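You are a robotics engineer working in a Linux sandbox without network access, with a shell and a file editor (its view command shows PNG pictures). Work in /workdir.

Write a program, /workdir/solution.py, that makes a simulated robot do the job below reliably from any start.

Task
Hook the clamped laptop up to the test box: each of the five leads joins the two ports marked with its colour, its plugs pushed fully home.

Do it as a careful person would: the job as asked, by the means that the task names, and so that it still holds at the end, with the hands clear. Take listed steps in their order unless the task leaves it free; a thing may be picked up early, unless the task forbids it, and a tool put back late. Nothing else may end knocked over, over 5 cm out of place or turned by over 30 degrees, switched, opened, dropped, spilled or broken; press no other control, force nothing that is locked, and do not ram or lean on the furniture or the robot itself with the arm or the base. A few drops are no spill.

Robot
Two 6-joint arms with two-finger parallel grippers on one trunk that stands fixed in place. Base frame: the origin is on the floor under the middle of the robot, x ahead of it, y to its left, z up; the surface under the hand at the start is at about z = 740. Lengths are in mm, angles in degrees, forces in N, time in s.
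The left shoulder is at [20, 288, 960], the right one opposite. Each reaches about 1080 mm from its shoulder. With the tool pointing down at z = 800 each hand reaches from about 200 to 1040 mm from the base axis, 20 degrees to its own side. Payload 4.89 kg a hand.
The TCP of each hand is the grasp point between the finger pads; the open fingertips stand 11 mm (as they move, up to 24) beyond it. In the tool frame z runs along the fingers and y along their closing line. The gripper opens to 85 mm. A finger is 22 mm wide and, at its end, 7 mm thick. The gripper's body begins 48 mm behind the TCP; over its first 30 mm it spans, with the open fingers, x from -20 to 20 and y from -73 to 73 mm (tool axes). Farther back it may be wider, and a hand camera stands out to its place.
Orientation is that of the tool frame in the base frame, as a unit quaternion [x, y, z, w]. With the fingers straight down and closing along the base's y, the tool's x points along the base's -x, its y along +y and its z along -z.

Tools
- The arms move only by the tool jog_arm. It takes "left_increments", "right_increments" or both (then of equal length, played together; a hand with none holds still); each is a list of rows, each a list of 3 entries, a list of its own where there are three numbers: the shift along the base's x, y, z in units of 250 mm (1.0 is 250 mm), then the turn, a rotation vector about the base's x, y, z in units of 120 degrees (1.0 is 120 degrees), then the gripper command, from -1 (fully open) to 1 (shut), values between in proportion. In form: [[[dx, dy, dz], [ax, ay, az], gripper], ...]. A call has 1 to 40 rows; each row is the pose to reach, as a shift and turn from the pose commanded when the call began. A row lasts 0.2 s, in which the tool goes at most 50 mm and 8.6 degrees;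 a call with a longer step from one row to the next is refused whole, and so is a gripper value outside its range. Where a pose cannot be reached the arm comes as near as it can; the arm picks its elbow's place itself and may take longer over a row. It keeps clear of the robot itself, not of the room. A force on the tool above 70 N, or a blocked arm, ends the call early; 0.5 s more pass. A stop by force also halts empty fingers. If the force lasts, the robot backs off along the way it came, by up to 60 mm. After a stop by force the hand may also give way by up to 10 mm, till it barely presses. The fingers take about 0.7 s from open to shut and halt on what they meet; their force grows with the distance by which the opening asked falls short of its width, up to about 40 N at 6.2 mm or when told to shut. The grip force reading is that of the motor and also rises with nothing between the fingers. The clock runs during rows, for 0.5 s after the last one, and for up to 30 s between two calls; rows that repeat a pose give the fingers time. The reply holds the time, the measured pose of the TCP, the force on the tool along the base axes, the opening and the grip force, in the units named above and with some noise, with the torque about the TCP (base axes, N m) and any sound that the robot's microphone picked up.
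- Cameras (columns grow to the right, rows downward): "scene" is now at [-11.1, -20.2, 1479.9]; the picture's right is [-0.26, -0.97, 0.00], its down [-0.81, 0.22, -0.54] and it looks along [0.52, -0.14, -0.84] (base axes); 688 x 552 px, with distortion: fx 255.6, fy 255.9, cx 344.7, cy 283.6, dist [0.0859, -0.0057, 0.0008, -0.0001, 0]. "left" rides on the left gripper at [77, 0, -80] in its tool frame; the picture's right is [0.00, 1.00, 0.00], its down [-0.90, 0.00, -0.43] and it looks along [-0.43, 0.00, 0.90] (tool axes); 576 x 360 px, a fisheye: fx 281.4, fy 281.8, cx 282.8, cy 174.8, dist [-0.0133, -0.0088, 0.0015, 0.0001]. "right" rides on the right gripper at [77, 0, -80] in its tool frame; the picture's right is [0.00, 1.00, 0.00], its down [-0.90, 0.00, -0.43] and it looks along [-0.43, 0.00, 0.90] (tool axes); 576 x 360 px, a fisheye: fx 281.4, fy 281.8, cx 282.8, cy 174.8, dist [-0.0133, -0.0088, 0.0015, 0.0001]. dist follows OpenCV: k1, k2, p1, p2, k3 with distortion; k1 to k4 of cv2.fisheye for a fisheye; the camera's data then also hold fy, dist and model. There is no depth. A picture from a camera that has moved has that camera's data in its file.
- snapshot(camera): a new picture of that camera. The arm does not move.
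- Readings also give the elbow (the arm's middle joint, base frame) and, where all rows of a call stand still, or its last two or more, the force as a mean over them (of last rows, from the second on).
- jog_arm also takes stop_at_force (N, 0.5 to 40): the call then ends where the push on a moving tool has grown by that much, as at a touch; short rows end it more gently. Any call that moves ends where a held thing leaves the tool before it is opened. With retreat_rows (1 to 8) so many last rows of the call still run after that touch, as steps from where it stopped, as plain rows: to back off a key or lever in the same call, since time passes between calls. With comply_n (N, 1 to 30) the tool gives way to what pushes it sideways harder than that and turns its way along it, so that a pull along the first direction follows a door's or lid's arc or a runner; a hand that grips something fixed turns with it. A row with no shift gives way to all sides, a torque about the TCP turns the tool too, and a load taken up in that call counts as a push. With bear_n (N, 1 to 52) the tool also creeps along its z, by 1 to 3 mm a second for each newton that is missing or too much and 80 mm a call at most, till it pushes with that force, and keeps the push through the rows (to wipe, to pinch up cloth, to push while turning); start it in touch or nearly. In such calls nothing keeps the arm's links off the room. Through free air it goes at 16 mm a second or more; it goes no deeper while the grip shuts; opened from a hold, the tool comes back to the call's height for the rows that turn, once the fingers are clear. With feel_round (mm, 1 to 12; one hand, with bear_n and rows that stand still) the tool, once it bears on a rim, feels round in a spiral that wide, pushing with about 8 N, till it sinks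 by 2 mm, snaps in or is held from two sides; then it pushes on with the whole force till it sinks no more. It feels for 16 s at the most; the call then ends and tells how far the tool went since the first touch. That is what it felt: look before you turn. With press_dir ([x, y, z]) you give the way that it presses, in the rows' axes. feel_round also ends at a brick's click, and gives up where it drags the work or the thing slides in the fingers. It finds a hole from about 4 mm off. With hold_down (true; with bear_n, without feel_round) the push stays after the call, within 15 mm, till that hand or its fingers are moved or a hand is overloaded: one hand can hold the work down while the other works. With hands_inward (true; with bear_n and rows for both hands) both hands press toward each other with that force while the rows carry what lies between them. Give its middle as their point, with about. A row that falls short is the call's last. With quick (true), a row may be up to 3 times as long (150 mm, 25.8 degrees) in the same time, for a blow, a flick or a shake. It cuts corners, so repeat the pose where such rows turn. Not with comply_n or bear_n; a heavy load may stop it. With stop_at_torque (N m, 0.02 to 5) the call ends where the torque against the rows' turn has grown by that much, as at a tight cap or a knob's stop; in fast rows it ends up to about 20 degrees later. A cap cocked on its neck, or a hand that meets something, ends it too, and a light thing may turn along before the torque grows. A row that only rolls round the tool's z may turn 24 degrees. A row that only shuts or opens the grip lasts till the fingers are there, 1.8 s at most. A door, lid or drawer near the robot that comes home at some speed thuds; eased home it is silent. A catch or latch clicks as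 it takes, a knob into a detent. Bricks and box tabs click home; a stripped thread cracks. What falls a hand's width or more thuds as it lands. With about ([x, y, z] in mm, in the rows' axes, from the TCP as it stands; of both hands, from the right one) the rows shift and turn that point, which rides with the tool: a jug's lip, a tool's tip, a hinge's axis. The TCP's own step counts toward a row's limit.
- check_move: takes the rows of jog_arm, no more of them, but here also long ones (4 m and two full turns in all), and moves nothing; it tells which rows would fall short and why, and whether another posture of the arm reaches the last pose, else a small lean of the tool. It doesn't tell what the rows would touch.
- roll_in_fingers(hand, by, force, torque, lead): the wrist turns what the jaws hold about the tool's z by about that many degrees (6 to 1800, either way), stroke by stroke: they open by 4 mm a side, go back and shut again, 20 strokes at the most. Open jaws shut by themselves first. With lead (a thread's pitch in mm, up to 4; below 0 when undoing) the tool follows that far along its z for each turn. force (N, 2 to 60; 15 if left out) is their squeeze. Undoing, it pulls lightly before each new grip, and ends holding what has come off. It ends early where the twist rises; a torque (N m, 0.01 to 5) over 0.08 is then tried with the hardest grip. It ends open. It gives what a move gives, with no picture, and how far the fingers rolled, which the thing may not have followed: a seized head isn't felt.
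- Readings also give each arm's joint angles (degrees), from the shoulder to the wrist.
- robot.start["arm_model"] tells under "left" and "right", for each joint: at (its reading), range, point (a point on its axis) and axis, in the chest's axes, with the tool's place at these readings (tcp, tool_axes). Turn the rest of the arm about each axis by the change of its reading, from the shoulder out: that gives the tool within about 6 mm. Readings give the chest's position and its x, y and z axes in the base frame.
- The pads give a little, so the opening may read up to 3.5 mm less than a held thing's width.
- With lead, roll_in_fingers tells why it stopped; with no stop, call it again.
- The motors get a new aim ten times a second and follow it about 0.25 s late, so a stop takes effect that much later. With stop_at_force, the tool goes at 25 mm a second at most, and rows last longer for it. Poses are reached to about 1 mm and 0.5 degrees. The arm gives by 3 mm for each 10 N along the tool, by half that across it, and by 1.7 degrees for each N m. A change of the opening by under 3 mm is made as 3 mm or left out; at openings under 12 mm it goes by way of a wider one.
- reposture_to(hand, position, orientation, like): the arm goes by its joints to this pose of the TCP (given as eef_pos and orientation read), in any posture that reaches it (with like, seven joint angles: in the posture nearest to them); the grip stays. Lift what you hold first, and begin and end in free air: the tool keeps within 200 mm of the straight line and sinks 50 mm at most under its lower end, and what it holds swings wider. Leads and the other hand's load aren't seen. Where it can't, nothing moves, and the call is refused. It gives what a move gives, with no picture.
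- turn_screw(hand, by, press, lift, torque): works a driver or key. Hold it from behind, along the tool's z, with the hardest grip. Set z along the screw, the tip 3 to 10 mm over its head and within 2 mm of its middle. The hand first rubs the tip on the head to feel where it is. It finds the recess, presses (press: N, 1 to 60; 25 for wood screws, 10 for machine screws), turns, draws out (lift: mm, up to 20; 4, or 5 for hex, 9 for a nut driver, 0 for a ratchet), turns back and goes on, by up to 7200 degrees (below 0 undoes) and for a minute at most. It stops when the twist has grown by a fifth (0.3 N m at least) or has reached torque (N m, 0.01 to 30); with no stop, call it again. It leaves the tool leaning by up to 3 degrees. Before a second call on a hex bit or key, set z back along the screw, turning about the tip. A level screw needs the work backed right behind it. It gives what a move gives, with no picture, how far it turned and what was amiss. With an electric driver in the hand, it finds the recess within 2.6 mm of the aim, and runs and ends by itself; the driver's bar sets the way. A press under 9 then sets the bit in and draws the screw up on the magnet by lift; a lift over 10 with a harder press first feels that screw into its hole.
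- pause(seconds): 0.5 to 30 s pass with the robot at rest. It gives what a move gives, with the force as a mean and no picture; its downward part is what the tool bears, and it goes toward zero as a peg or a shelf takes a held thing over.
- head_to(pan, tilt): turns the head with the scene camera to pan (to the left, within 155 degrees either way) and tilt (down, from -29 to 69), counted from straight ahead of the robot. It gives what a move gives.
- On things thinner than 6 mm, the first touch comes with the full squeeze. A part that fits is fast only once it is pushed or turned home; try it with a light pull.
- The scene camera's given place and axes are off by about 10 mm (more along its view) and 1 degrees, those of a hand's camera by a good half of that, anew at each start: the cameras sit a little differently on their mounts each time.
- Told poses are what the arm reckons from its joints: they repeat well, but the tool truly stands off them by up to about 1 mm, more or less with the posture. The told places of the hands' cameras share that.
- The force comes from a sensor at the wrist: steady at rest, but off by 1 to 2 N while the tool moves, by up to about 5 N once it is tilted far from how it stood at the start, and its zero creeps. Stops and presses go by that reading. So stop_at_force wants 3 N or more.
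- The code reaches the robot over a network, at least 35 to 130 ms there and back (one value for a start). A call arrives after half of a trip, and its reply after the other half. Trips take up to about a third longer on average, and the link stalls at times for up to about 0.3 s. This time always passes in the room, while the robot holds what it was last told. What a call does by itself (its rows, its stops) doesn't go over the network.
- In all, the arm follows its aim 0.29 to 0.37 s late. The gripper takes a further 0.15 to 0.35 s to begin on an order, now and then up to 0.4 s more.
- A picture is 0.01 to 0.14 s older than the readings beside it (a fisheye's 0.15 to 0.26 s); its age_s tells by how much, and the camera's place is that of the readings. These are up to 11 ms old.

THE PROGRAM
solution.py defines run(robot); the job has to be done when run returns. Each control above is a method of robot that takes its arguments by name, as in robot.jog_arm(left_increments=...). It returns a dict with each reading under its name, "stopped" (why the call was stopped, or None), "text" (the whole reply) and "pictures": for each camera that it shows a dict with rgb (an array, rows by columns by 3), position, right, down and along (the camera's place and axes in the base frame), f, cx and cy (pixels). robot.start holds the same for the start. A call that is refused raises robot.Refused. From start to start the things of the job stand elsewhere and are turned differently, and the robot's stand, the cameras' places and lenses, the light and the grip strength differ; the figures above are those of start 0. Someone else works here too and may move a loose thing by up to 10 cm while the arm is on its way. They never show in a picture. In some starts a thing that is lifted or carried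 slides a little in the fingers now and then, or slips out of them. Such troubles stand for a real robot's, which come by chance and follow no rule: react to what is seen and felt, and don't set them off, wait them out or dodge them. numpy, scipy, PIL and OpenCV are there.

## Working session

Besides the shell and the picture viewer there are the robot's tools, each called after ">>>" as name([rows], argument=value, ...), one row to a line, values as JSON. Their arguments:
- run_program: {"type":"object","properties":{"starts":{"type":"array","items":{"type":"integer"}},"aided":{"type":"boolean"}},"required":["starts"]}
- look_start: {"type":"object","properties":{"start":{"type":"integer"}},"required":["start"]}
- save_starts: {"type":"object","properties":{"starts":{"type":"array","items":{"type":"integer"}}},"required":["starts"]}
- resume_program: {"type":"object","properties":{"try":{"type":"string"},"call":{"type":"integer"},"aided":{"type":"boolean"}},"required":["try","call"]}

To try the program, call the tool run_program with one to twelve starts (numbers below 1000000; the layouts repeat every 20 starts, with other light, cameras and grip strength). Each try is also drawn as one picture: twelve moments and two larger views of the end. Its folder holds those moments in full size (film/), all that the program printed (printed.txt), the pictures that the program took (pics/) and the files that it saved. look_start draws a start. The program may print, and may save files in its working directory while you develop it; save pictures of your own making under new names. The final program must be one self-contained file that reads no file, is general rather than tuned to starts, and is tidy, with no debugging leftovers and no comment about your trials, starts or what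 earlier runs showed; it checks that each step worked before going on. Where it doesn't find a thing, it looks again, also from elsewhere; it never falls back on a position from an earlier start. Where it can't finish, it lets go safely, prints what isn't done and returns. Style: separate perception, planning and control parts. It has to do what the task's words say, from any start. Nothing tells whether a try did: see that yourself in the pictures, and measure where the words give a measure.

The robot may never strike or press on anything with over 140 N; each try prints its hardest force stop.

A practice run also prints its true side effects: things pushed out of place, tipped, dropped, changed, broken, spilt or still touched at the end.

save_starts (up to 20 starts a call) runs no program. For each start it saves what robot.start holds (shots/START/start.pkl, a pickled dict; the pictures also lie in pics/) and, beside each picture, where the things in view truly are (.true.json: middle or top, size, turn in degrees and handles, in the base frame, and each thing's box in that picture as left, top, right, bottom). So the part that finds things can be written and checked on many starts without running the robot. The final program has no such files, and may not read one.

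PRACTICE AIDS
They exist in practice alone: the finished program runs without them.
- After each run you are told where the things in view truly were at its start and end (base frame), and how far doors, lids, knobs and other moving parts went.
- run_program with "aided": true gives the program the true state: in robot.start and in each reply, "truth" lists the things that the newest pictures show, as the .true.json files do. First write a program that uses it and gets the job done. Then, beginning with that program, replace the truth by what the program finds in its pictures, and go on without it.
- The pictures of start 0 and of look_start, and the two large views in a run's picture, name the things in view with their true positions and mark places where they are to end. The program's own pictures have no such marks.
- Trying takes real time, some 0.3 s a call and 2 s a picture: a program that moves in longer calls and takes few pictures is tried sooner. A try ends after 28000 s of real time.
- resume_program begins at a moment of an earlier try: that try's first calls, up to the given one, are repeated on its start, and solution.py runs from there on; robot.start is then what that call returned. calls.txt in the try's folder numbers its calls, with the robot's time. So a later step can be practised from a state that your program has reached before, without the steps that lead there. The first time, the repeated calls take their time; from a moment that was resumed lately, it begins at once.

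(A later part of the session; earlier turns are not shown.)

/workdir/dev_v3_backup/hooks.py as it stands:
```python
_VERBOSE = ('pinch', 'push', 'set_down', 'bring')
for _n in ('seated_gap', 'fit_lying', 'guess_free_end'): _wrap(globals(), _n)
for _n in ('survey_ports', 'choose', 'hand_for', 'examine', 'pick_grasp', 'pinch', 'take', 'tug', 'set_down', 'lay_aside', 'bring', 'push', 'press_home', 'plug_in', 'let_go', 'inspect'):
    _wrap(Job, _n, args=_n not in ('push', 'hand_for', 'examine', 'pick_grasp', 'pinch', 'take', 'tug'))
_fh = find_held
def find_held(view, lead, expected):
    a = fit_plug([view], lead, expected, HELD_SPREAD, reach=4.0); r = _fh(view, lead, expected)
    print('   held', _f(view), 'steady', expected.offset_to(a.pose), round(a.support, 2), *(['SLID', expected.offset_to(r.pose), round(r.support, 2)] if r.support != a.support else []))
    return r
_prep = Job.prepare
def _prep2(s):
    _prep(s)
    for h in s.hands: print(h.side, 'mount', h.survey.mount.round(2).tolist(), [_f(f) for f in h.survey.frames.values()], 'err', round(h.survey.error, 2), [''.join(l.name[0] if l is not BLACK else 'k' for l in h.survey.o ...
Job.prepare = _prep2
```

```bash
cd /workdir; cat dev/p4_plan.py dev/p5_control.py
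```

```text
# =============================================================================
# Planning
# =============================================================================

def tool_axes(heading, lean, roll=0.0):
    """Fingers down, tipped forward by lean and sideways by roll; the camera is behind them."""
    return turn("zxy", heading, roll, -lean) @ FINGERS_DOWN


def viewpoint(blocks, target, distance, axes, margin=15.0):
    """Tool pose that aims the open hand's camera at a point, backed off till the hand is clear."""
    sight = axes @ turn("y", -CAMERA_TILT) @ UP
    tool = Pose(target - distance * sight - axes @ CAMERA_IN_TOOL, axes)
    while min(block.distance(tool.apply(hand_points(FULL_OPENING))).min() for block in blocks) < margin:
        tool = tool.shifted(-5.0 * sight)
    return tool


def close_viewpoints(site, lead, pose):
    """Tool poses for a close look at a loose plug: unhindered ones first, of these the steepest."""
    spine = pose.apply([[-back, 0, 0] for back in range(0, 50, 7)])
    tilts = [(pose.heading * share, lean, 0.0) for share in (1.0, 0.5, 0.0) for lean in (-CAMERA_TILT, -10.0, 5.0)]
    tilts += [(0.0, lean, roll) for lean in (-10.0, 15.0) for roll in (-25.0, 25.0)]
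    tools = [viewpoint(site.blocks, spine[4], 185.0, tool_axes(*tilt)) for tilt in tilts]
    return sorted(tools, key=lambda tool: np.any([block.hides(tool.apply(CAMERA_IN_TOOL), spine)
                                                  for block in site.blocks], 0).sum() // 2)


@dataclass
class Grasp:
    """A way to pinch a lead, back mm behind the front of the plug's body.

    One with a shift serves to tug the plug elsewhere; one without is firm enough to plug it in.
    """
    tool: Pose
    opening: float
    back: float
    cost: float
    shift: np.ndarray = None


def floored(tool, opening, floor):
    """The tool pose slid along its fingers till the hand stands on the floor."""
    height = floor - (hand_points(opening) @ tool.R[2]).min()
    return tool.shifted(tool.R[:, 2] * (height - tool.p[2]) / tool.R[2, 2])


def litter_under(tool, opening, litter):
    """Area of the litter that the fingers would land on or sweep up."""
    local = tool.local(litter.points)
    along = np.clip((PAD_HALF_WIDTH + 2.0 - np.abs(local[:, 0])) / 2.0, 0, 1)
    across = np.clip((opening / 2 + PAD_THICKNESS + 1.0 - np.abs(local[:, 1])) / 1.5, 0, 1)
    return litter.area * float(along @ across)


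def best_pinch(places, thickness, gaps, tilt, litter, site):
    """The cheapest pinch with one tilt of the hand among (back, frame) places, or None."""
    def comes_down_freely(grasp):
        hand = grasp.tool.apply(hand_points(grasp.opening))
        return all(site.clearance(hand + height * UP) > 2.0 for height in (0.0, 15.0, 30.0))

    flip, lean, roll = tilt
    grasps = []
    for (back, frame), gap in product(places, gaps):
        opening = thickness + 2 * gap
        tool = floored(Pose(frame.p, tool_axes(frame.heading + flip, lean, roll)), opening, site.table_z)
        cost = LITTER_COST * litter_under(tool, opening, litter) + 12.0 / gap + 0.3 * abs(back - places[0][0])
        grasps.append(Grasp(tool, opening, back, cost))
    return next(filter(comes_down_freely, sorted(grasps, key=lambda grasp: grasp.cost)), None)


def firm_grasps(lead, pose, litter, site):
    """Grasps by the flanks that leave the front of the plug free, best first."""
    places = [(back, pose @ Pose([-back, 0, 0])) for back in (15.5, 18.0, 21.0, 24.0)]
    grasps = []
    for lean, roll in ((GRASP_LEAN, 0), (GRASP_LEAN, 5), (GRASP_LEAN, -5), (GRASP_LEAN + 10, 0)):
        grasp = best_pinch(places, lead.width, (7.0, 5.0, 3.5, 2.3), (0, lean, roll), litter, site)
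        if grasp:
            grasps.append(replace(grasp, cost=grasp.cost + abs(roll) + 0.5 * (lean - GRASP_LEAN)))
    return sorted(grasps, key=lambda grasp: grasp.cost)


def loose_grasps(lead, pose, trace, litter, site, is_seen):
    """Pinches along the cable and, if the plug is seen, on its body, with any tilt of the hand that holds."""
    body = [(back, pose @ Pose([-back, 0, 0])) for back in (16.0, 22.0, 10.0) if is_seen]
    cable = [(lead.length + RELIEF_LENGTH + TRACE_STEP * (i + 1), frame) for i, frame in enumerate(trace)
             if i % 2 and site.on_table(frame.p, 25.0)]
    grip_height = lead.height / 2 - 1.0 if lead.is_round else lead.height - 4.0
    grasps = []
    for flip, lean in ((0, 0), (0, 25), (0, -20), (180, 0)):
        options = [(body, lead.width, [gap for gap in (7.0, 4.0, 2.3) if grip_height
                                       > (lead.width + gap + PAD_THICKNESS) * np.sin(np.radians(abs(roll)))], roll)
                   for roll in (0, -10, 10, -17, 17)]
        options += [(cable[i:i + 3], lead.cable, (8.0, 5.0), 0) for i in range(0, len(cable), 3)]
        for places, thickness, gaps, roll in options:
            grasp = best_pinch(places, thickness, gaps, (flip, lean, roll), litter, site)
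            if grasp:
                extra = 0.2 * grasp.back + 0.4 * abs(roll) + 0.2 * abs(lean) + 0.04 * flip
                grasps.append(replace(grasp, cost=grasp.cost + extra))
    return grasps


def kink_pinches(lead, trace, litter, site):
    """Pinches that flatten the sharpest bend in the cable behind a plug; none if there is no sharp one."""
    bends = [wrap(far.heading - near.heading) for near, far in zip(trace[:16], trace[6:])]
    if max(map(abs, bends), default=0.0) < 30.0:
        return []
    k = np.argmax(np.abs(bends))
    frame = Pose(trace[k + 2].p, turn("z", trace[k].heading + bends[k] / 2))
    grasps = [best_pinch([(0.0, frame)], lead.cable, (12.0, 8.0), (flip, 0, 0), litter, site) for flip in (0, 180)]
    return [replace(grasp, shift=np.zeros(3)) for grasp in grasps if grasp]


def trailing(chain, shifts):
    """Where a limp chain of points ends up when its first point is pulled by each of the shifts."""
    links = np.linalg.norm(np.diff(chain, axis=0), axis=1)
    points = np.repeat(chain[None], len(shifts), 0)
    for _ in range(20):
        points[:, 0] += shifts / 20
        for i, link in enumerate(links):
            points[:, i + 1] = points[:, i] + link * unit(points[:, i + 1] - points[:, i])
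    return points


def overstretch(lead, pinch, back, shifts, litter, site):
    """For each shift of a pinch, the length of cable that its own lead or a connected one in its way would lack."""
    lengths, ways = np.linalg.norm(shifts, axis=1), unit(shifts)
    lack = np.zeros(len(shifts))
    for device in set(DEVICES) - set(site.open_ports(lead)):
        reach = np.linalg.norm(pinch + shifts - site.survey.port(device, lead).p, axis=1)
        lack += np.maximum(reach - min(SLACK_RADIUS, SLACK_LENGTH - back), 0.0)
    for other in LEADS:
        if not site.open_ports(other):
            offsets = litter.points[litter.owners == LEADS.index(other)] - pinch
            along, across = offsets @ ways.T, offsets @ np.cross(UP, ways).T
            swept = ((along > -10.0) & (along < lengths) & (np.abs(across) < 20.0)).sum(0) * litter.area
            ends = [site.survey.port(device, other).apply([-other.length - RELIEF_LENGTH, 0, 0]) for device in DEVICES]
            loop = sum(np.linalg.norm(pinch + shifts - end, axis=1) for end in ends)
            lack += (swept > 30.0) * np.maximum(loop - SLACK_LOOP, 0.0)
    return lack


def shifts_in_order(lead, pose, tool, litter, site, back=0.0, distances=(45, 70, 95, 120, 150, 190)):
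    """Yields the level shifts of the holding hand that bring a plug to a free spot, with their costs, best first.

    A plug that is pulled by its cable ends up somewhere between a stiff and a limp cable's outcome.
    """
    shifts = np.array([distance * direction(heading) for distance, heading in product(distances, range(0, 360, 20))])
    spine = pose.apply([[-lead.length, 0, 0], [-lead.length / 2, 0, 0], [0, 0, 0]])
    outcomes = [spine + shifts[:, None]]
    lengths = np.linalg.norm(shifts, axis=1)
    pinch = np.r_[tool.p[:2], pose.p[2]]
    costs = 0.05 * lengths + 0.5 * overstretch(lead, pinch, back, shifts, litter, site)
    if back > lead.length:
        costs[shifts @ unit(pinch - spine[0]) < 0.25 * lengths] = np.inf
        outcomes.append(trailing(np.vstack([pinch, spine]), shifts)[:, 1:])
    outcomes = np.array(outcomes)
    room = cKDTree(np.vstack([litter.points, site.frame.p])).query(outcomes)[0].min(2) - lead.width / 2
    costs += np.maximum(28.0 - room, 0.0).mean(0) + 0.5 * np.maximum(14.0 - room, 0.0).max(0)
    middles = outcomes[:, :, 1].mean(0)
    costs += 0.3 * np.maximum(NEAREST_EASY_X - middles[:, 0], 0.0)
    costs += 0.1 * np.maximum(np.abs(site.frame.local(middles)[:, 1]) - 280.0, 0.0)
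    costs[~(site.on_table(outcomes, 45.0) & (site.frame.local(outcomes)[..., 0] < -55.0)).all((0, 2))] = np.inf

    regrasp = floored(Pose(spine[1], tool_axes(pose.heading, GRASP_LEAN)), 30.0, site.table_z).apply(hand_points(30.0))
    carried = np.vstack([tool.apply(hand_points(10.0)), spine]) + TUG_LIFT * UP
    tightest = min(site.clearance(carried) - 0.5, 8.0)
    for k in np.argsort(costs)[:np.isfinite(costs).sum()]:
        if site.clearance(regrasp + shifts[k]) > 15.0 and all(
                site.clearance(carried + share * shifts[k]) > tightest for share in (0.1, 0.25, 0.5, 0.75, 1.0)):
            yield shifts[k], costs[k]


def tugs_in_order(lead, pose, grasps, litter, site):
    """Yields the grasps with their best shifts, cheapest first. Shifts are planned only as far as needed."""
    planned = []
    for grasp in sorted(grasps, key=lambda grasp: grasp.cost):
        planned.sort(key=lambda tug: tug.cost)
        while planned and planned[0].cost < grasp.cost + 4.0:
            yield planned.pop(0)
        for shift, cost in islice(shifts_in_order(lead, pose, grasp.tool, litter, site, grasp.back), 1):
            planned.append(replace(grasp, shift=shift, cost=grasp.cost + cost))
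    yield from sorted(planned, key=lambda tug: tug.cost)


def resting_places(lead, tool, held, roll, litter, site):
    """Yields tool poses that lay a held plug on a free spot with that roll, each with the lift to it."""
    plug, hand = tool @ held, hand_points(lead.width + 10.0)
    middle = site.frame.local(body_middle(lead, plug))
    x, y, _ = site.frame.apply([min(middle[0], -110.0), middle[1], 0])
    lying = lying_pose(lead, x, y, plug.heading, site.table_z, roll)
    low = lying @ held.inverse()
    low = low.shifted(max(site.table_z - low.apply(hand)[:, 2].min(), 0.0) * UP)
    lift = np.clip(tool.p[2] - low.p[2], 0.0, 50.0) + TUG_LIFT
    start = tool.shifted(max(low.p[2] + lift - tool.p[2], 0.0) * UP)
    tightest = min(site.clearance(start.apply(hand)) - 0.5, 5.0)
    for shift, _ in shifts_in_order(lead, lying, low, litter, site, distances=(1, 35, 70, 105, 140)):
        way = start.offset_to(low.shifted(shift + lift * UP))
        poses = [start.nudged(share * way) for share in (0.2, 0.4, 0.6, 0.8, 1.0)] + [low.shifted(shift)]
        if all(site.clearance(pose.apply(hand)) > tightest for pose in poses):
            yield poses[-1], lift


@dataclass
class Move:
    """A loose plug and the device that it is to go to. One that is not seen is only guessed to lie there."""
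    lead: Lead
    pose: Pose
    device: Device
    cost: float
    is_seen: bool = True

    @property
    def place(self):
        return body_middle(self.lead, self.pose)


def pick_device(site, lead, pose, twin):
    """The device that leaves the lead without a loop: the left one for its left plug."""
    free = site.open_ports(lead)
    if len(free) == 1:
        return free[0]
    is_left = pose.local(twin.p)[1] < 0 if twin else site.frame.local(pose.p)[1] > 0
    return LAPTOP if is_left else BOX


def rank_moves(view, site, lead, fits, litter):
    """Costs for a lead's loose plugs: begun leads go first, then those near the ports, free plugs before others.

    The black lead goes early, as it is the hardest to make out under the others.
    """
    depths = [-site.frame.local(body_middle(lead, fit.pose))[0] for fit in fits]
    moves = []
    for fit, depth in zip(fits, depths):
        grasps = firm_grasps(lead, fit.pose, litter.without(view, lead, fit.pose, []), site)
        twin = next((other.pose for other in fits if other is not fit), None)
        cost = 25.0 * len(site.open_ports(lead)) + 0.1 * min(depths) + 0.03 * depth - 12.0 * (lead is BLACK)
        cost += min(0.15 * grasps[0].cost, 8.0) if grasps else 8.0
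        cost += 200.0 * max(SURE_SUPPORT + 0.05 - fit.support, 0.0)
        moves.append(Move(lead, fit.pose, pick_device(site, lead, fit.pose, twin), cost))
    return moves


class Places:
    """A tally of things that happened to leads, by where on the table."""

    def __init__(self):
        self.entries = []

    def add(self, lead, point):
        self.entries.append((lead, point))

    def count(self, lead, point):
        return sum(other is lead and np.linalg.norm(place - point) < 15.0 for other, place in self.entries)


def slack_in(lead, held, opening):
    """By how much the fingers' opening exceeds the breadth of a plug that is held like that."""
    return opening - (lead.width if lead.is_round else np.abs(held.R[1, 1:]) @ [lead.width, lead.height])


def sits_well(lead, held, opening):
    """Whether the fingers' opening bears out the hold, and the hand can make up for its roll."""
    return -1.3 < slack_in(lead, held, opening) < 0.65 and abs(plug_roll(lead, held)) < MAX_HELD_ROLL


def squared_hold(held):
    """A plug's frame in the tool once the pads have centred it and turned it parallel."""
    ahead = unit(held.R[:, 0] * [1, 0, 1])
    return Pose(held.p * [1, 0, 1], np.column_stack([ahead, [0, 1, 0], np.cross(ahead, [0, 1, 0])]))


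def settled_hold(lead, held, opening):
    """The squared hold, or that of a plug caught by its edges if the opening shows that it has stayed rolled."""
    square = squared_hold(held)
    roll = plug_roll(lead, square.inverse() @ held)
    rolled = square @ Pose(R=turn("x", roll))
    is_rolled = abs(roll) > 12.0 and abs(slack_in(lead, rolled, opening)) < abs(opening - lead.width) + 0.4
    return rolled if is_rolled else square


def upright_hold(lead, held):
    """A plug's frame in the tool; a round plug's roll is chosen to keep the hand upright."""
    if not lead.is_round:
        return held
    ahead = held.R[:, 0]
    up = unit(np.cross(ahead, [0.0, 1.0, 0.0]))
    return Pose(held.p, np.column_stack([ahead, np.cross(up, ahead), up]))


def insertion_pose(lead, port, held, depth, shift=(0.0, 0.0)):
    """Tool pose that puts the held plug's tip that deep into the port."""
    return port @ Pose([depth - lead.tip_length, *shift]) @ held.inverse()


def carry_path(site, lead, port, tool, held):
    """From the table to the port: back from under what lies on the tip, up, across and straight down."""
    hand, ahead = tool.apply(hand_points(lead.width)), direction((tool @ held).heading)
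    steps = [3.0 * UP - back * ahead for back in (0.0, 10.0, 22.0)]
    drawn = tool.shifted(next((step for step in steps[::-1] if site.clearance(hand + step) > 3.0), steps[0]))
    room = min(-75.0 - site.frame.local((drawn @ held).p)[0], 0.0)
    clear = drawn.shifted(9.0 * UP + room * site.frame.R[:, 0])
    far, near = (insertion_pose(lead, port, held, depth, (0.0, CARRY_HEIGHT - PORT_HEIGHT)) for depth in (-45.0, -14.0))
    return [tool.shifted(steps[0]), drawn, clear, clear.shifted((far.p[2] - clear.p[2]) * UP), far, near,
            insertion_pose(lead, port, held, -14.0)]


# =============================================================================
# Control
# =============================================================================

class Setback(Exception):
    """A step did not work; the job goes on from a fresh look."""


class Hand:
    """One arm with its gripper and camera. aim is the pose last commanded."""

    def __init__(self, robot, side):
        self.robot, self.side = robot, side
        self.sign = 1.0 if side == "left" else -1.0
        self.easy_heading = -35.0 * self.sign
        self.reading = robot.start
        self.aim = self.pose
        self.asked = FULL_OPENING
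        self.survey = None

    def _read(self, name):
        return np.array(self.reading[f"{self.side}_{name}"], float)

    @property
    def pose(self):
        return Pose(self._read("eef_pos"), Rotation.from_quat(self._read("orientation")).as_matrix())

    @property
    def opening(self):
        return float(self._read("opening"))

    @property
    def force(self):
        return self._read("mean force" if f"{self.side}_mean force" in self.reading else "force")

    @property
    def heard_snap(self):
        return any(line.startswith("heard") and ("snap" in line or "click" in line)
                   for line in self.reading["text"].splitlines())

    def _split(self, axes):
        """An orientation as a heading within this wrist's range and a tilt."""
        _, _, z, w = Rotation.from_matrix(axes @ FINGERS_DOWN).as_quat()
        heading = self.easy_heading + wrap(2 * np.degrees(np.arctan2(z, w)) - self.easy_heading)
        return np.r_[heading, to_rotvec(turn("z", -heading) @ axes @ FINGERS_DOWN)]

    def _path(self, start, goal, step, angle):
        first, last = self._split(start.R), self._split(goal.R)
        swing = abs(last[0] - first[0]) + np.linalg.norm(last[1:] - first[1:])
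        count = int(np.ceil(max(np.linalg.norm(goal.p - start.p) / step, swing / angle, 1)))
        poses = []
        for share in np.arange(1, count + 1) / count:
            heading, *tilt = first + share * (last - first)
            axes = turn("z", heading) @ from_rotvec(tilt) @ FINGERS_DOWN
            poses.append(Pose(start.p + share * (goal.p - start.p), axes))
        return poses

    def _rows(self, poses):
        """Rows from the aim through the poses; their turns count on beyond half a turn."""
        rows, last = [], np.zeros(3)
        for pose in poses:
            spin = to_rotvec(pose.R @ self.aim.R.T)
            last = spin - 360.0 * unit(spin) if np.linalg.norm(spin - last) > 180.0 else spin
            rows.append([((pose.p - self.aim.p) / 250).tolist(), (last / 120).tolist(),
                         1.0 - 2.0 * self.asked / FULL_OPENING])
        return {f"{self.side}_increments": rows}

    def _fell_short(self):
        """Whether the hand is farther from its aim than the load on it explains."""
        miss = self.aim.offset_to(self.pose)
        return (np.linalg.norm(miss[:3]) > 4.0 + 0.5 * np.linalg.norm(self.force)
                or np.linalg.norm(miss[3:]) > 3.0 + 4.0 * np.linalg.norm(self._read("moment")))

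    def move(self, *goals, opening=None, step=40.0, angle=8.0, rest=0, **options):
        """Goes through the poses along straight lines. Returns False if it was stopped or fell short."""
        if opening is not None:
            self.asked = float(np.clip(opening, 0.0, FULL_OPENING))
        poses = [self.aim]
        for goal in goals:
            poses += self._path(poses[-1], goal, step, angle) + [goal]
        poses = poses[1:-1] + poses[-1:] * rest
        while poses:
            count = next((i for i, pose in enumerate(poses[:40])
                          if np.linalg.norm(to_rotvec(pose.R @ self.aim.R.T)) > 165), 40)
            batch, poses = poses[:count], poses[count:]
            self.reading = self.robot.jog_arm(**self._rows(batch), **options)
            self.aim = batch[-1]
            if self.reading["stopped"] or self._fell_short():
                self.aim = self.pose
                return False
        return True

    def reaches(self, *goals):
        poses = [self.aim]
        for goal in goals:
            poses += self._path(poses[-1], goal, 400.0, 60.0)
        return "fall short" not in self.robot.check_move(**self._rows(poses[1:]))["text"]

    def route(self, goal, height):
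        """Up to the height, across and down to the goal."""
        top = max(height, min(self.aim.p[2], goal.p[2]))
        first, last = (pose.shifted(max(top - pose.p[2], 0.0) * UP) for pose in (self.aim, goal))
        return [first] * bool(self.aim.p[2] < top - 1) + [last] * bool(goal.p[2] < top - 1) + [goal]

    def glide(self, *goals, rest=3, **options):
        """A move through free air that has to arrive."""
        has_arrived = self.move(*goals, rest=rest, **options)
        if not (has_arrived or self.reading["stopped"]) and np.linalg.norm(self.aim.offset_to(goals[-1])) < 20.0:
            has_arrived = self.move(goals[-1], rest=rest)
        if not has_arrived:
            raise Setback(f"the {self.side} hand did not arrive: {self.reading['stopped'] or 'it fell short'}")
        self.aim = self.aim.nudged(0.4 * self.aim.offset_to(self.pose))

    def rise(self, height):
        """Goes straight up to the height. A tilt of the wrist that keeps it from there is undone on the way."""
        top = self.aim.shifted(max(height - self.aim.p[2], 0.0) * UP)
        if not self.reaches(top):
            upright = tool_axes(self._split(self.aim.R)[0], 0.0)
            self.move(Pose(self.aim.p + 20.0 * UP, upright), angle=5.0, stop_at_force=10.0)
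            top = Pose(top.p, self.aim.R)
        self.move(top, step=25.0)

    def drag(self, *goals, limit=6.0):
        """Takes a lead through the poses. Where something holds it back, it gives way and returns False."""
        for goal in goals:
            start = self.aim
            self.move(goal, step=10.0, angle=5.0, stop_at_force=limit)
            if self.reading["stopped"] or np.linalg.norm(self.aim.offset_to(goal)) > 25.0:
                way = start.p - self.aim.p
                self.move(self.aim.shifted(way * 15.0 / max(np.linalg.norm(way), 15.0)), step=5.0)
                return False
        return True

        self.move(self.aim, opening=opening, rest=1)

    def look(self):
        picture = self.robot.snapshot(camera=self.side)["pictures"][self.side]
        return View(picture, self.survey.mount, self.pose, self.opening)
```

```bash
cd /workdir; sed -n 1,250p dev/p6_job.py
```

```text
class Job:
    """The whole task, step by step."""

    def __init__(self, robot):
        self.robot = robot
        self.hands = [Hand(robot, "left"), Hand(robot, "right")]
        self.active = None
        self.site = None
        self.litter = None
        self.middle = np.array([600.0, 0.0, NOMINAL_TABLE_Z])
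        self.tried, self.unseen, self.misgripped, self.tugged = Places(), Places(), Places(), Places()
        self.tugs, self.turnovers = Counter(), Counter()
        self.foulings, self.presses, self.unplugs = Counter(), Counter(), Counter()
        self.snapped, self.not_home = set(), set()
        self.idle_turns = 0

    # ---- Getting about ----

    def route(self, hand, goal):
        return hand.route(goal, self.middle[2] + TRAVEL_HEIGHT)

    def park(self, hand):
        place = [480.0, self.middle[1] / 2 + hand.sign * 490.0, self.middle[2] + 290.0]
        hand.move(*self.route(hand, Pose(place, FINGERS_DOWN)), opening=FULL_OPENING)
        if np.linalg.norm(hand.pose.p - place) > 100.0:
            raise Setback(f"the {hand.side} hand did not get out of the way")

    def use(self, hand):
        if self.active not in (None, hand):
            self.park(self.active)
        self.active = hand

    def look_from(self, hand, tools):
        """A picture from the first of the tool poses that the arm can take."""
        self.use(hand)
        tool = next((tool for tool in tools if hand.reaches(*self.route(hand, tool))), None)
        if tool is None:
            raise Setback(f"the {hand.side} hand cannot get to its viewpoint")
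        hand.glide(*self.route(hand, tool), opening=FULL_OPENING)
        return hand.look()

    def look_down(self, hand, target, distance, lean=-CAMERA_TILT):
        tilts = ((0.0, lean), (-30.0 * hand.sign, lean), (0.0, lean + 15.0), (0.0, lean + 30.0))
        return self.look_from(hand, (viewpoint(self.site.blocks, target, distance, tool_axes(*tilt)) for tilt in tilts))

    # ---- Finding the ports ----

    def find_devices(self):
        for hand in self.hands:
            self.park(hand)
        for pan, tilt in ((0, 52), (-15, 58), (15, 58), (0, 40)):
            self.robot.head_to(pan=pan, tilt=tilt)
            view = View(self.robot.snapshot(camera="scene")["pictures"]["scene"])
            frames = {device: find_device(view, device) for device in DEVICES}
            if all(frames.values()):
                middle = Pose((frames[LAPTOP].p + frames[BOX].p) / 2, frames[BOX].R)
                self.middle = middle.p - PORT_HEIGHT * UP
                return frames, find_table_edge(view, middle)
        raise Setback("the laptop and the box were not both found")

    def survey_ports(self, hand, frames, is_rough):
        """Looks at each row of ports from several sides, keeping well clear while its place is rough."""
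        self.use(hand)
        survey = hand.survey = Survey(frames)
        for device in DEVICES:
            for distance, heading, lean, roll in SURVEY_VIEWS:
                if survey.seen(device) < 4:
                    frame = survey.frames[device]
                    blocks = [block for other in DEVICES for block in device_blocks(other, survey.frames[other])]
                    margin = 65.0 if is_rough and not survey.sightings else 18.0 if survey.seen(device) > 1 else 30.0
                    tool = viewpoint(blocks, frame.p, distance, tool_axes(frame.heading + heading, lean, roll), margin)
                    path = [tool] if survey.seen(device) else self.route(hand, tool)
                    if hand.reaches(*path):
                        hand.glide(*path)
                        survey.add(hand.look(), device)
            if survey.seen(device) < 3:
                raise Setback(f"the ports of the {device.name} were not made out")

    def prepare(self):
        frames, edge = self.find_devices()
        left, right = self.hands
        self.survey_ports(right, frames, is_rough=True)
        self.survey_ports(left, right.survey.frames, is_rough=False)
        self.middle = np.mean([frame.p for frame in left.survey.frames.values()], 0) - PORT_HEIGHT * UP
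        self.site = Site(left.survey, edge)

    # ---- Choosing a plug ----

    def choose(self):
        """Looks over the table, from more places if a plug is missing, and picks the next plug."""
        site = self.site
        xs, ys = np.arange(-420.0, 150.0, 2.0), np.arange(-560.0, 560.0, 2.0)
        missing = [lead for lead in LEADS if site.open_ports(lead)]
        views, moves = [], []
        for x, y in OVERVIEW_PLACES:
            views.append(self.look_down(self.active, site.frame.apply([x, y, 0]), 385.0))
            litter = find_litter(views[-1], site, site.frame, xs, ys)
            self.litter = litter if len(views) == 1 else self.litter
            for lead in list(missing):
                fits = [Fit(fit.pose, fit.support - 0.15 * self.unseen.count(lead, body_middle(lead, fit.pose)))
                        for fit in find_plugs(views[-1], lead, site, site.frame, xs, ys)]
                fits = sorted(fits, key=lambda fit: -fit.support)[:len(site.open_ports(lead))]
                moves += rank_moves(views[-1], site, lead, fits, litter)
                if fits and fits[0].support > SURE_SUPPORT:
                    missing.remove(lead)
            if not missing:
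                break
        for lead, device in product(missing, DEVICES):
            if (device, lead) in site.seated:
                pose = guess_free_end(views[0], lead, site.survey.port(device, lead), site)
                moves += [Move(lead, pose, site.open_ports(lead)[0], 70.0, is_seen=False)] if pose else []
        return min(moves, key=lambda move: move.cost + 3.0 * self.tried.count(move.lead, move.place) ** 2, default=None)

    def path_to_port(self, hand, move, tool):
        """The way of a hand that takes a plug with that tool pose and carries it to its port."""
        held = squared_hold(tool.inverse() @ move.pose)
        inserted = insertion_pose(move.lead, hand.survey.port(move.device, move.lead), held, move.lead.tip_length + 8.0)
        return [*self.route(hand, tool), tool.shifted(CARRY_HEIGHT * UP), inserted]

    def hand_for(self, move):
        """The hand whose wrist suits the plug's heading, unless the other one reaches better."""
        heading, side = move.pose.heading, self.site.frame.local(move.pose.p)[1]
        liking = side / 450.0 - np.sin(np.radians(heading))
        hands = sorted(self.hands, key=lambda hand: -hand.sign * liking)
        if (self.tried.count(move.lead, move.place) - 1) % 4 > 1:
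            hands.reverse()
        axes = tool_axes(heading, GRASP_LEAN)
        tool = floored(Pose(move.place, axes), 30.0, self.site.table_z)
        for to_port, hand in product((True, False), hands):
            self.use(hand)
            if hand.reaches(*(self.path_to_port(hand, move, tool) if to_port else self.route(hand, tool))):
                return hand
        return hands[0]

    # ---- Taking it ----

    def examine(self, hand, move):
        """A close look at the plug. Returns the picture and the move as that picture has it."""
        lead, pose = move.lead, move.pose
        span = np.arange(-130.0, 130.0, 2.0)
        misses = self.unseen.count(lead, move.place)
        for _ in range(3):
            view = self.look_from(hand, close_viewpoints(self.site, lead, pose)[2 * misses % 8:])
            fits = find_plugs(view, lead, self.site, Pose([*pose.p[:2], self.site.table_z]), span, span)
            fit = min(fits, key=lambda fit: np.linalg.norm(fit.pose.p - pose.p) - 150.0 * fit.support, default=None)
            if fit is None:
                break
            if np.linalg.norm(fit.pose.p - pose.p) < 30.0:
                return view, replace(move, pose=fit.pose, is_seen=True)
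            if fit.support < SURE_SUPPORT:
                break
            pose = fit.pose
        self.unseen.add(lead, move.place)
        if move.is_seen and not misses:
            raise Setback(f"the {lead.name} plug is not where it was seen")
        return view, replace(move, pose=pose, is_seen=False)

    def read_surroundings(self, move, view):
        """The course of the plug's cable and the litter round it, from the close look."""
        site, lead, pose = self.site, move.lead, move.pose
        trace = trace_cable(view, lead, pose, site)
        self.litter = self.litter.apart_from(lead, pose, trace)
        xs, ys = np.arange(-220.0, 30.0), np.arange(-160.0, 160.0)
        litter = find_litter(view, site, pose.levelled(site.table_z), xs, ys, raised=(14.0, 25.0, 36.0))
        return trace, litter.without(view, lead, pose, trace)

    def pick_grasp(self, hand, move, trace, litter):
        """The cheapest grasp that the arm can reach. A tug gets dearer with each one made."""
        site, lead, pose = self.site, move.lead, move.pose
        firm = next((grasp for grasp in firm_grasps(lead, pose, litter, site)
                     if move.is_seen and hand.reaches(*self.path_to_port(hand, move, grasp.tool))), None)
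        misgrips = self.misgripped.count(lead, move.place)
        margin = firm.cost + 30.0 * misgrips - TUG_COST * (1 + self.tugs[lead]) if firm else np.inf
        loose = loose_grasps(lead, pose, trace, litter, site, move.is_seen and misgrips < 2) if margin > 0 else []
        loose = [replace(grasp, cost=grasp.cost + 20.0 * self.tugged.count(lead, grasp.tool.p)) for grasp in loose]
        for tug in tugs_in_order(lead, pose, [grasp for grasp in loose if grasp.cost < margin], self.litter, site):
            end = tug.tool.shifted(tug.shift)
            if hand.reaches(*self.route(hand, tug.tool), end.shifted(TUG_LIFT * UP), end):
                return tug
        if firm is None:
            raise Setback(f"the {lead.name} plug cannot be grasped where it lies")
        return firm

    def hover_over(self, hand, grasp, opening):
        above = grasp.tool.shifted(45.0 * UP)
        hand.glide(*hand.route(above, min(hand.aim.p[2], self.site.table_z + TRAVEL_HEIGHT)), opening=opening)

    def pinch(self, hand, tool, opening, leeway, overshoot=2.5):
        """Comes down to a touch and shuts the fingers, unless they stop more than leeway too high."""
        hand.move(tool.shifted(40.0 * UP), tool.shifted(-overshoot * UP), opening=opening, step=4.0, stop_at_force=4.0)
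        if hand.pose.p[2] - tool.p[2] > leeway:
            return False
        hand.set_grip(0.0)
        return hand.opening > 1.5

    def sight(self, hand, move, view, grasp):
        """Hovers over the grasp for a second picture. Returns the plug's frame as the two have it."""
        self.hover_over(hand, grasp, grasp.opening + 14.0)
        fit = fit_lying([view, hand.look()], move.lead, move.pose, self.site.table_z)
        if fit.support < 0.45:
            self.misgripped.add(move.lead, move.place)
            raise Setback(f"the {move.lead.name} plug does not lie as it seemed to")
        return fit.pose

    def take(self, hand, move, grasp, plug):
        """Pinches the plug by its flanks, following part of the roll of one that lies aslant. Returns its hold."""
        lead, roll = move.lead, plug_roll(move.lead, plug)
        tilt = Pose(R=turn("x", np.copysign(10.0, roll) * (20.0 < abs(roll) < 53.0)))
        tool = plug.unrolled() @ tilt @ move.pose.unrolled().inverse() @ grasp.tool
        is_piled = tool.p[2] > grasp.tool.p[2] + 3.5
        if not self.pinch(hand, tool, grasp.opening, lead.height / 2 - 1.5, 0.5 if is_piled else 2.5) or not (
                lead.height - 1.5 < hand.opening < np.hypot(lead.width, lead.height * (not lead.is_round)) + 1.0):
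            self.misgripped.add(lead, move.place)
            raise Setback(f"the fingers did not close on the {lead.name} plug")
        return settled_hold(lead, hand.pose.inverse() @ plug, hand.opening)

    def tug(self, hand, move, grasp):
        """Pinches a lead and moves it by the grasp's shift, so that its plug is easier to take."""
        self.tugged.add(move.lead, grasp.tool.p)
        self.hover_over(hand, grasp, grasp.opening)
        if not self.pinch(hand, grasp.tool, grasp.opening, 25.0):
            self.misgripped.add(move.lead, move.place)
            raise Setback(f"the fingers missed the {move.lead.name} lead")
        self.tugs[move.lead] += 1
        self.set_down(hand, Pose(grasp.tool.p + grasp.shift, hand.aim.R), TUG_LIFT)

    def set_down(self, hand, tool, lift):
        """Takes what is held to a tool pose on the table, at a height of lift, and lets go of it."""
        start = hand.aim.shifted(max(tool.p[2] + lift - hand.aim.p[2], 0.0) * UP)
        hand.drag(start, tool.shifted(lift * UP))
        hand.move(hand.aim.shifted((tool.p[2] + 1.5 - hand.aim.p[2]) * UP), step=5.0, stop_at_force=5.0)
        hand.set_grip(hand.opening + 10.0)
        hand.move(hand.aim.shifted(-25.0 * hand.aim.R[:, 2] + 25.0 * UP), step=15.0)
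        hand.rise(self.site.table_z + TRAVEL_HEIGHT)

    def lay_aside(self, hand, lead, held, rolls=(0.0,)):
        """Lays a plug that sits badly in the fingers on a free spot, with the first of the rolls that it can."""
        for roll in rolls:
            for tool, lift in islice(resting_places(lead, hand.aim, held, roll, self.litter, self.site), 12):
                if hand.reaches(tool.shifted(lift * UP), tool, tool.shifted(100.0 * UP)):
                    return self.set_down(hand, tool, lift)
        raise Setback(f"there is no good spot to lay the {lead.name} plug")

    def turn_over(self, hand, lead, held):
        """Rolls a plug that did not lie flat, each time the other way, so that it falls flat when let go."""
        self.turnovers[lead] += 1
        roll = (np.degrees(np.arctan2(lead.height, lead.width)) + 18.0) * (-1) ** self.turnovers[lead]
        self.lay_aside(hand, lead, squared_hold(held), (roll, -roll, 0.0))

    # ---- Plugging it in ----
```

```bash
cd /workdir; sed -n 251,490p dev/p6_job.py; cat dev/hooks.py
```

```text
    def bring(self, hand, device, lead, held):
        """Carries the plug to its port. Returns its frame in the tool by then, or None if that won't do."""
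        site, port = self.site, hand.survey.port(device, lead)
        path = carry_path(site, lead, port, hand.aim, held)
        has_arrived = hand.drag(*path, limit=8.0)
        if hand.opening < lead.height - 1.5:
            raise Setback(f"the {lead.name} plug has slipped out")
        if not has_arrived:
            return None
        hand.glide(path[-1])
        view = hand.look()
        fit = find_held(view, lead, view.tool @ held)
        if self.foulings[device, lead] < 2 and is_fouled(view, lead, fit.pose, port):
            self.foulings[device, lead] += 1
            return None
        held = upright_hold(lead, view.tool.inverse() @ fit.pose)
        inserted = insertion_pose(lead, port, held, lead.tip_length).apply(hand_points(lead.width))
        is_fit = fit.support > 0.4 and sits_well(lead, held, hand.opening) and site.clearance(inserted) > -2.0
        return held if is_fit else None

    def push(self, hand, device, lead, deepest, rim=0.0):
        """Pushes toward the port in short steps till the plug snaps in or goes no farther, then eases off.

        Returns False if it met something hard less than rim ahead.
        """
        start, idle, ahead = hand.aim, hand.force, hand.survey.port(device, lead).R[:, 0]
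        gone, touch, is_blocked = 0.0, np.inf, False
        for asked in np.arange(5.5, deepest + 25.0, 3.0):
            is_moving = hand.move(start.shifted(asked * ahead), step=1.5, rest=2)
            last, gone, force = gone, (hand.pose.p - start.p) @ ahead, (idle - hand.force) @ ahead
            touch = min(touch, gone) if force > 3.0 else touch
            if hand.heard_snap:
                self.snapped.add((device, lead))
                hand.move(hand.aim.shifted(2.0 * ahead), step=1.0, rest=1)
                break
            is_blocked = force > 13.0 and gone - last < 0.45 and gone - touch < 0.9 and gone < rim
            if is_blocked or force > MAX_PUSH or gone > deepest + 3.0 or not is_moving:
                break
        for _ in range(3):
            force = (idle - hand.force) @ ahead
            if force > 5.0:
                hand.move(hand.aim.shifted(-0.31 * force * ahead), step=4.0)
        return not is_blocked

    def read_gap(self, hand, device, lead):
        """The gap between a port and its plug, seen from as many sides as it takes; None if there is no plug."""
        port = hand.survey.port(device, lead)
        for heading, lean, roll in PORT_VIEWS:
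            tool = viewpoint(self.site.blocks, port.apply([-20.0, 0, 0]), 135.0, tool_axes(heading, lean, roll))
            gap = seated_gap(self.look_from(hand, [tool]), lead, port) if hand.reaches(tool) else None
            if gap is not None:
                return gap
        return None

    def release_at(self, hand, device, lead):
        """Lets go of a plug in its port. Returns the gap that is left, or None if it fell out."""
        port = hand.survey.port(device, lead)
        hand.set_grip(lead.width + 9.0)
        back = hand.aim.shifted(-14.0 * hand.aim.R[:, 2])
        hand.glide(back, back.shifted(28.0 * UP - 3.0 * port.R[:, 0]), step=14.0)
        gap = seated_gap(hand.look(), lead, port)
        return self.read_gap(hand, device, lead) if gap is None else gap

    def straddle(self, hand, lead, plug, back, lean):
        """Shuts the fingers on a plug that sits in a port, back mm behind the front of its body."""
        axes = tool_axes(plug.heading, lean)
        tool = Pose(plug.apply([-back, 0, -7.0]) - finger_reach(lead.width) * axes[:, 2], axes)
        hand.glide(*hand.route(tool, tool.p[2] + 45.0), opening=lead.width + 9.0, step=15.0)
        hand.set_grip(0.0)

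    def press_home(self, hand, device, lead, gap):
        """Shuts the fingers behind the body of a plug that is part way in, and pushes on its back."""
        plug = hand.survey.port(device, lead) @ Pose([-gap, 0, 0])
        self.presses[device, lead] += 1
        self.straddle(hand, lead, plug, lead.length + PAD_HALF_WIDTH + 2.5, 0.0)
        self.push(hand, device, lead, gap + 3.0)
        return self.release_at(hand, device, lead)

    def unplug(self, hand, device, lead, gap):
        """Draws out a plug that something keeps from going home, and lays it aside."""
        plug = hand.survey.port(device, lead) @ Pose([-gap, 0, 0])
        self.unplugs[device, lead] += 1
        self.straddle(hand, lead, plug, 15.0, GRASP_LEAN)
        held = squared_hold(hand.pose.inverse() @ plug)
        if not hand.move(hand.aim.shifted(-35.0 * plug.R[:, 0]), step=3.0):
            raise Setback(f"the {lead.name} plug did not come out of the {device.name}")
        self.note(device, lead, None)
        self.lay_aside(hand, lead, held)

    def note(self, device, lead, gap):
        """Keeps track of whether a port holds its plug, and whether that is home."""
        key = device, lead
        self.not_home.discard(key)
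        if gap is None:
            self.site.seated.discard(key)
            self.snapped.discard(key)
            del self.presses[key]
        else:
            self.site.seated.add(key)
            if gap > (LOOSE_GAP if key in self.snapped else HOME_GAP):
                self.not_home.add(key)

    def settle(self, hand, device, lead, gap):
        """Sees a plug home that shows this gap: presses it if need be, and draws it out if that does not help.

        Returns whether it touched the plug.
        """
        key = device, lead
        self.note(device, lead, gap)
        is_doubtful = gap is not None and (gap > HOME_GAP or not (key in self.snapped or self.presses[key]))
        if not is_doubtful or self.presses[key] >= 3:
            return False
        gap = self.press_home(hand, device, lead, max(gap, 0.0))
        self.note(device, lead, gap)
        if key in self.not_home and self.unplugs[key] < 3:
            self.unplug(hand, device, lead, gap)
        return True

    def plug_in(self, hand, device, lead, held):
        """Feels the held plug into its port and lets go. Returns False if it did not enter."""
        port = hand.survey.port(device, lead)
        for shift in ENTRY_SHIFTS:
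            hand.glide(insertion_pose(lead, port, held, -3.0, shift), step=6.0, angle=2.0, rest=2)
            if self.push(hand, device, lead, lead.tip_length + 3.0, rim=lead.tip_length - 1.0):
                self.settle(hand, device, lead, self.release_at(hand, device, lead))
                return True
        hand.move(insertion_pose(lead, port, held, -25.0, (0, 25.0)), step=10.0)
        return False

    def deliver(self, hand, move, taken):
        """Plugs in what the hand has taken, or lays it down so that it is easier to take."""
        lead = move.lead
        if not sits_well(lead, taken, hand.opening):
            return self.lay_aside(hand, lead, taken) if lead.is_round else self.turn_over(hand, lead, taken)
        held = self.bring(hand, move.device, lead, taken)
        if held is None or not self.plug_in(hand, move.device, lead, held):
            self.lay_aside(hand, lead, taken)

    def connect(self, move):
        """One turn at a plug. One that lies rolled is often held so by a kink, which is flattened first."""
        self.tried.add(move.lead, move.place)
        lead, hand = move.lead, self.hand_for(move)
        view, move = self.examine(hand, move)
        trace, litter = self.read_surroundings(move, view)
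        grasp = self.pick_grasp(hand, move, trace, litter)
        if grasp.shift is not None:
            return self.tug(hand, move, grasp)
        plug = self.sight(hand, move, view, grasp)
        for kink in kink_pinches(lead, trace, litter, self.site) if abs(plug_roll(lead, plug)) > 35.0 else []:
            if not self.tugged.count(lead, kink.tool.p) and hand.reaches(kink.tool.shifted(45.0 * UP), kink.tool):
                return self.tug(hand, move, kink)
        return self.deliver(hand, move, self.take(hand, move, grasp, plug))

    # ---- Checking and ending ----

    def inspect(self):
        """Looks at every port; doubtful ones get a closer look. Returns whether a plug had to be touched."""
        has_touched = False
        for device, hand in sorted(zip(DEVICES, self.hands), key=lambda pair: pair[1] is not self.active):
            view = self.look_down(hand, hand.survey.frames[device].apply([-20.0, 0, 0]), 170.0, lean=-15.0)
            for lead in LEADS:
                gap = seated_gap(view, lead, hand.survey.port(device, lead))
                if ((device, lead) in self.site.seated) != (gap is not None) or (gap or 0.0) > HOME_GAP:
                    gap = self.read_gap(hand, device, lead)
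                has_touched |= self.settle(hand, device, lead, gap)
        return has_touched

    def let_go(self, hand):
        """Opens the fingers, low over the table if they carry something, and lifts the hand clear."""
        if hand.asked == 0.0:
            depth = -self.site.frame.local(hand.aim.p)[0]
            if hand.opening > 1.5 and hand.aim.p[2] > self.site.table_z + 45.0:
                tool = hand.aim.shifted(min(depth - 110.0, 0.0) * self.site.frame.R[:, 0])
                lift = tool.p[2] - self.site.table_z - 27.0
                self.set_down(hand, tool.shifted(-lift * UP), lift)
            else:
                hand.set_grip(hand.opening + 10.0)
        hand.rise(self.middle[2] + TRAVEL_HEIGHT)

    def recover(self, setbacks):
        """Frees the hand after a setback; after several in a row the other hand takes over."""
        self.let_go(self.active)
        if setbacks % 3 == 0 and self.site:
            self.use(next(hand for hand in self.hands if hand is not self.active))

    def take_turn(self):
        """Deals with one plug, or checks the ports if there is none or nothing moves on. Returns True at the end."""
        if self.site is None:
            self.prepare()
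        count = len(self.site.seated)
        self.idle_turns += 1
        move = self.choose() if count < len(PORTS) and self.idle_turns % 7 else None
        if move is None:
            return not self.inspect() and len(self.site.seated) == len(PORTS)
        self.connect(move)
        if len(self.site.seated) > count:
            self.idle_turns = 0
        return False

    def work(self):
        setbacks = 0
        for _ in range(MAX_TURNS):
            try:
                if setbacks and self.active:
                    self.recover(setbacks)
                if self.take_turn():
                    break
                setbacks = 0
            except (Setback, self.robot.Refused) as setback:
                print("Trying again:", setback)
                setbacks += 1

    def unfinished(self):
        done = self.site.seated - self.not_home if self.site else set()
        return [key for key in PORTS if key not in done]

    def finish(self):
        try:
            if self.active:
                self.let_go(self.active)
                self.park(self.active)
        except (Setback, self.robot.Refused) as setback:
            print("The hand could not be parked:", setback)
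        for device, lead in self.unfinished():
            print(f"Not done: the {lead.name} plug is not home in the {device.name}.")
        if not self.unfinished():
            print("All five leads are plugged in.")


def run(robot):
    job = Job(robot)
    try:
        job.work()
    finally:
        job.finish()
_VERBOSE = ('pinch', 'push', 'set_down', 'bring', 'unplug')
for _n in ('seated_gap', 'fit_lying', 'guess_free_end'): _wrap(globals(), _n)
for _n in ('survey_ports', 'choose', 'hand_for', 'examine', 'pick_grasp', 'pinch', 'sight', 'take', 'tug', 'set_down', 'lay_aside', 'bring', 'push', 'press_home', 'unplug', 'read_gap', 'plug_in', 'let_go', 'inspect'):
    _wrap(Job, _n, args=_n not in ('push', 'hand_for', 'examine', 'pick_grasp', 'pinch', 'sight', 'take', 'tug'))
_fh = find_held
def find_held(view, lead, expected):
    r = _fh(view, lead, expected); o = expected.offset_to(r.pose)
    print('   held', _f(view), 'steady' if abs(o[:3]).max() < 2 and abs(o[3:]).max() < 5 else 'SLID', o, round(r.support, 2))
    return r
_foul = is_fouled
def is_fouled(*a):
    r = _foul(*a)
    if r: print('   FOULED')
    return r
_prep = Job.prepare
def _prep2(s):
    _prep(s)
    for h in s.hands: print(h.side, 'mount', h.survey.mount.round(2).tolist(), [_f(f) for f in h.survey.frames.values()], 'err', round(h.survey.error, 2), [''.join(l.name[0] if l is not BLACK else 'k' for l in h.survey.order(d)) for d in DEVICES], 'edge', s.site.edge)
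Job.prepare = _prep2
```

```bash
cd /workdir; cat dev/debug.py | head -95; grep -n -i thud runs/019_start30/log.txt runs/019_start30/calls.txt runs/019_start30/printed.txt | cut -c1-300
```

```text
# ======== development logging ========
import pickle as _pk, os as _os, time as _time, traceback as _tb
np.set_printoptions(precision=1, suppress=True, linewidth=200)
_LOG = open('log.txt', 'w', buffering=1); _print = print
def print(*a): _print(*a, file=_LOG)
_N = [0]; _CALL = [0]; _TAG = ['']; _JOB = [None]; _TRUTH = [None]
def _f(x):
    if isinstance(x, Pose):
        return f"{x.p}{Rotation.from_matrix(x.R).as_euler('ZYX', degrees=True)}"
    if isinstance(x, Fit): return f"Fit({_f(x.pose)} {x.support:.2f})"
    if isinstance(x, (Lead, Device)): return x.name
    if isinstance(x, Hand): return x.side
    if isinstance(x, View): return f"v{getattr(x, 'n', '?')}"
    if isinstance(x, (list, tuple)): return '[' + ', '.join(_f(a) for a in x) + ']'
    if isinstance(x, float): return f"{x:.2f}"
    if isinstance(x, np.ndarray): return str(x).replace('\n', '') if x.size < 13 else f'<{len(x)}>'
    if hasattr(x, '__dataclass_fields__'): return type(x).__name__ + '(' + ' '.join(_f(getattr(x, k)) for k in x.__dataclass_fields__) + ')'
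    if isinstance(x, (Site, Survey, Job, dict)): return '.'
    return str(x)
class _Spy:
    def __init__(s, r): s._r = r; s.start = r.start; s.Refused = r.Refused
    def __getattr__(s, k):
        fn = getattr(s._r, k)
        def call(**kw):
            _CALL[0] += 1
            r = fn(**kw)
            if 'truth' in r: _TRUTH[0] = r['truth']
            known = tuple(x + ':' for x in r if x != 'heard') + ('every row',)
            if k == 'jog_arm':
                extra = [l[:150] for l in r['text'].split('\n') if l and not l.startswith(known) and 'changed by as much' not in l]
                if extra: print(f'      #{_CALL[0]}', extra)
            if k == 'check_move' and 'short' in r['text']: print('      check:', r['text'][:130])
            return r
        return call
def _wrap(owner, name, show=True, args=True):
    fn = owner[name] if isinstance(owner, dict) else getattr(owner, name)
    def w(*a, **k):
        old = _TAG[0]
        if not isinstance(owner, dict):
            _TAG[0] = name
            if args: print(f'#{_CALL[0]} {name}', ' '.join(_f(x) for x in a[1:]))
        try: r = fn(*a, **k)
        finally: _TAG[0] = old
        if show and r is not None: print(f'   {name}', ' '.join(_f(x) for x in a[:2] if isinstance(x, (View, Lead))), '->', _f(r))
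        return r
    if isinstance(owner, dict): owner[name] = w
    else: setattr(owner, name, w)
_look = Hand.look
def _look2(s):
    v = _look(s); v.n = _N[0]; _N[0] += 1
    p = dict(v.picture); p['rgb'] = cv2.imencode('.png', p['rgb'])[1].tobytes()
    j = _JOB[0]
    st = None if j.site is None else (j.site.edge, [(d.name, l.name) for d, l in j.site.seated])
    sv = {h.side: (h.survey.mount, {d.name: (f.p, f.R) for d, f in h.survey.frames.items()}, {d.name: m for d, m in h.survey.mismatch.items()}) for h in j.hands if h.survey}
    _pk.dump(dict(tag=_TAG[0], side=s.side, pic=p, mount=s.survey.mount, tool=(v.tool.p, v.tool.R), opening=v.opening, site=st, surveys=sv, call=_CALL[0], truth=_TRUTH[0]), open(f'v{v.n:03d}.pkl', 'wb'))
    return v
Hand.look = _look2
_move = Hand.move
def _move2(s, *g, **k):
    r = _move(s, *g, **k)
    if _TAG[0] in _VERBOSE: print(f'      #{_CALL[0]} to {g[-1].p} at {s.pose.p} F {s.force} M {s._read("moment").round(2).tolist()} op {s.opening} {s._read("gripper_force")}', '' if r else 'STOP')
    return r
Hand.move = _move2
_rank = rank_moves
def rank_moves(*a, **k):
    r = _rank(*a, **k)
    print('      ranks', _f(a[0]), a[2].name, ' '.join(f'({m.pose.p[0]:.0f},{m.pose.p[1]:.0f},{m.pose.heading:.0f}) {f.support:.2f}={m.cost:.0f}' for m, f in zip(r, a[3])))
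    return r
def _restore(job, path):
    d = _pk.load(open(path, 'rb')); D = {x.name: x for x in DEVICES}; L = {x.name: x for x in LEADS}
    for h in job.hands:
        m, fr, mm = d['surveys'][h.side]
        h.survey = Survey({D[k]: Pose(*v) for k, v in fr.items()}); h.survey.mount = m; h.survey.mismatch = {D[k]: v for k, v in mm.items()}
        if h.side == d['side']: job.active = h
    job.site = Site(job.hands[0].survey, d['site'][0]); job.site.seated = {(D[a], L[b]) for a, b in d['site'][1]}; job.snapped = set(job.site.seated)
    job.middle = job.site.frame.p
def run(robot):
    job = _JOB[0] = Job(_Spy(robot))
    t = _time.process_time()
    try:
        if _RESUME: _restore(job, _RESUME)
        job.work()
    except Exception: print(_tb.format_exc()); _print('CRASH')
    _print('left:', _f(job.unfinished()), 'turns', len(job.tried.entries), 'tugs', sum(job.tugs.values()))
    print('sim time', job.active.reading['time_s'], 'cpu', round(_time.process_time() - t), 'calls', _CALL[0], 'views', _N[0])
    try:
        job.look_down(job.active, job.site.frame.apply([-85, 0, 0]), 385.0); job.finish()
    except Exception: print(_tb.format_exc())
runs/019_start30/log.txt:244:      #259 ['heard: thud']
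```

```bash
cd /workdir; cat tmp/sv.py; cat tmp/scan.py; ls runs/019_start30 | wc -l; cat runs/019_start30/printed.txt | head -30; nproc; free -g
```

```text
# sv.py run cols scale [crop] idx...   idx may be run:idx
import sys; sys.path.insert(0,'/workdir/dev')
from lib import *
run,cols,sc=sys.argv[1],int(sys.argv[2]),float(sys.argv[3]); a=sys.argv[4:]
crop=a and a[0]=='crop'
if crop: a=a[1:]
ims=[]
for x in a:
    r,i=(x.split(':') if ':' in x else (run,x)); i=int(i)
    v=load(r,i if i>=0 else nviews(r)+i); im=bgr(v)[::-1,::-1]
    if crop: im=im[40:220,190:400]
    ims.append(label(cv2.resize(im,None,fx=sc,fy=sc,interpolation=cv2.INTER_CUBIC),f'{r}:{v.n} {v.tag} {v.side}'))
montage(ims,cols)
# scan.py runs/NNN_start*: one line per try with the unusual events
import sys,re
for d in sys.argv[1:]:
    try: t=open(d+'/log.txt').read().split('\n')
    except OSError: continue
    out=[]; op=None; fit=''
    for i,l in enumerate(t):
        m=re.search(r' op ([\d.]+)',l)
        if m: op=m[1]
        m=re.search(r'fit_lying \w+ -> Fit\(.*\]\[(.*)\] ([\d.]+)',l)
        if m: fit='p%.0f r%.0f s%s'%(*map(float,m[1].split()[1:]),m[2])
        m=re.match(r'#(\d+) lay_aside \w+ (\w+)',l)
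        if m: out.append(f"[#{m[1]} aside {m[2]} {t[i-1].split()[0]} op{op} {fit}]")
        m=re.match(r'#(\d+) (press_home|unplug) \w+ (\w+) (\w+) (\S+)',l)
        if m: out.append(f"[#{m[1]} {m[2]} {m[4]} {m[5]}]")
        if l.startswith('Trying'): out.append('<'+l[18:66]+'>')
        if 'push  -> False' in l: out.append('x')
        if 'SLID' in l: out.append('slid')
        if 'guess_free_end' in l: out.append('guess')
        if l.startswith(('Not done','Traceback')): out.append(l)
        if 'limit at' in l and l.startswith('      #'): out.append('FORCE'+l.split()[0])
    s=re.search(r'sim time (\S+) cpu (\d+)','\n'.join(t))
    print(d[5:],s and s[1],' '.join(out)[:900])
141
left: [] turns 28 tugs 7
2
               total        used        free      shared  buff/cache   available
Mem:               3           0           3           0           0           3
Swap:              0           0           0
```

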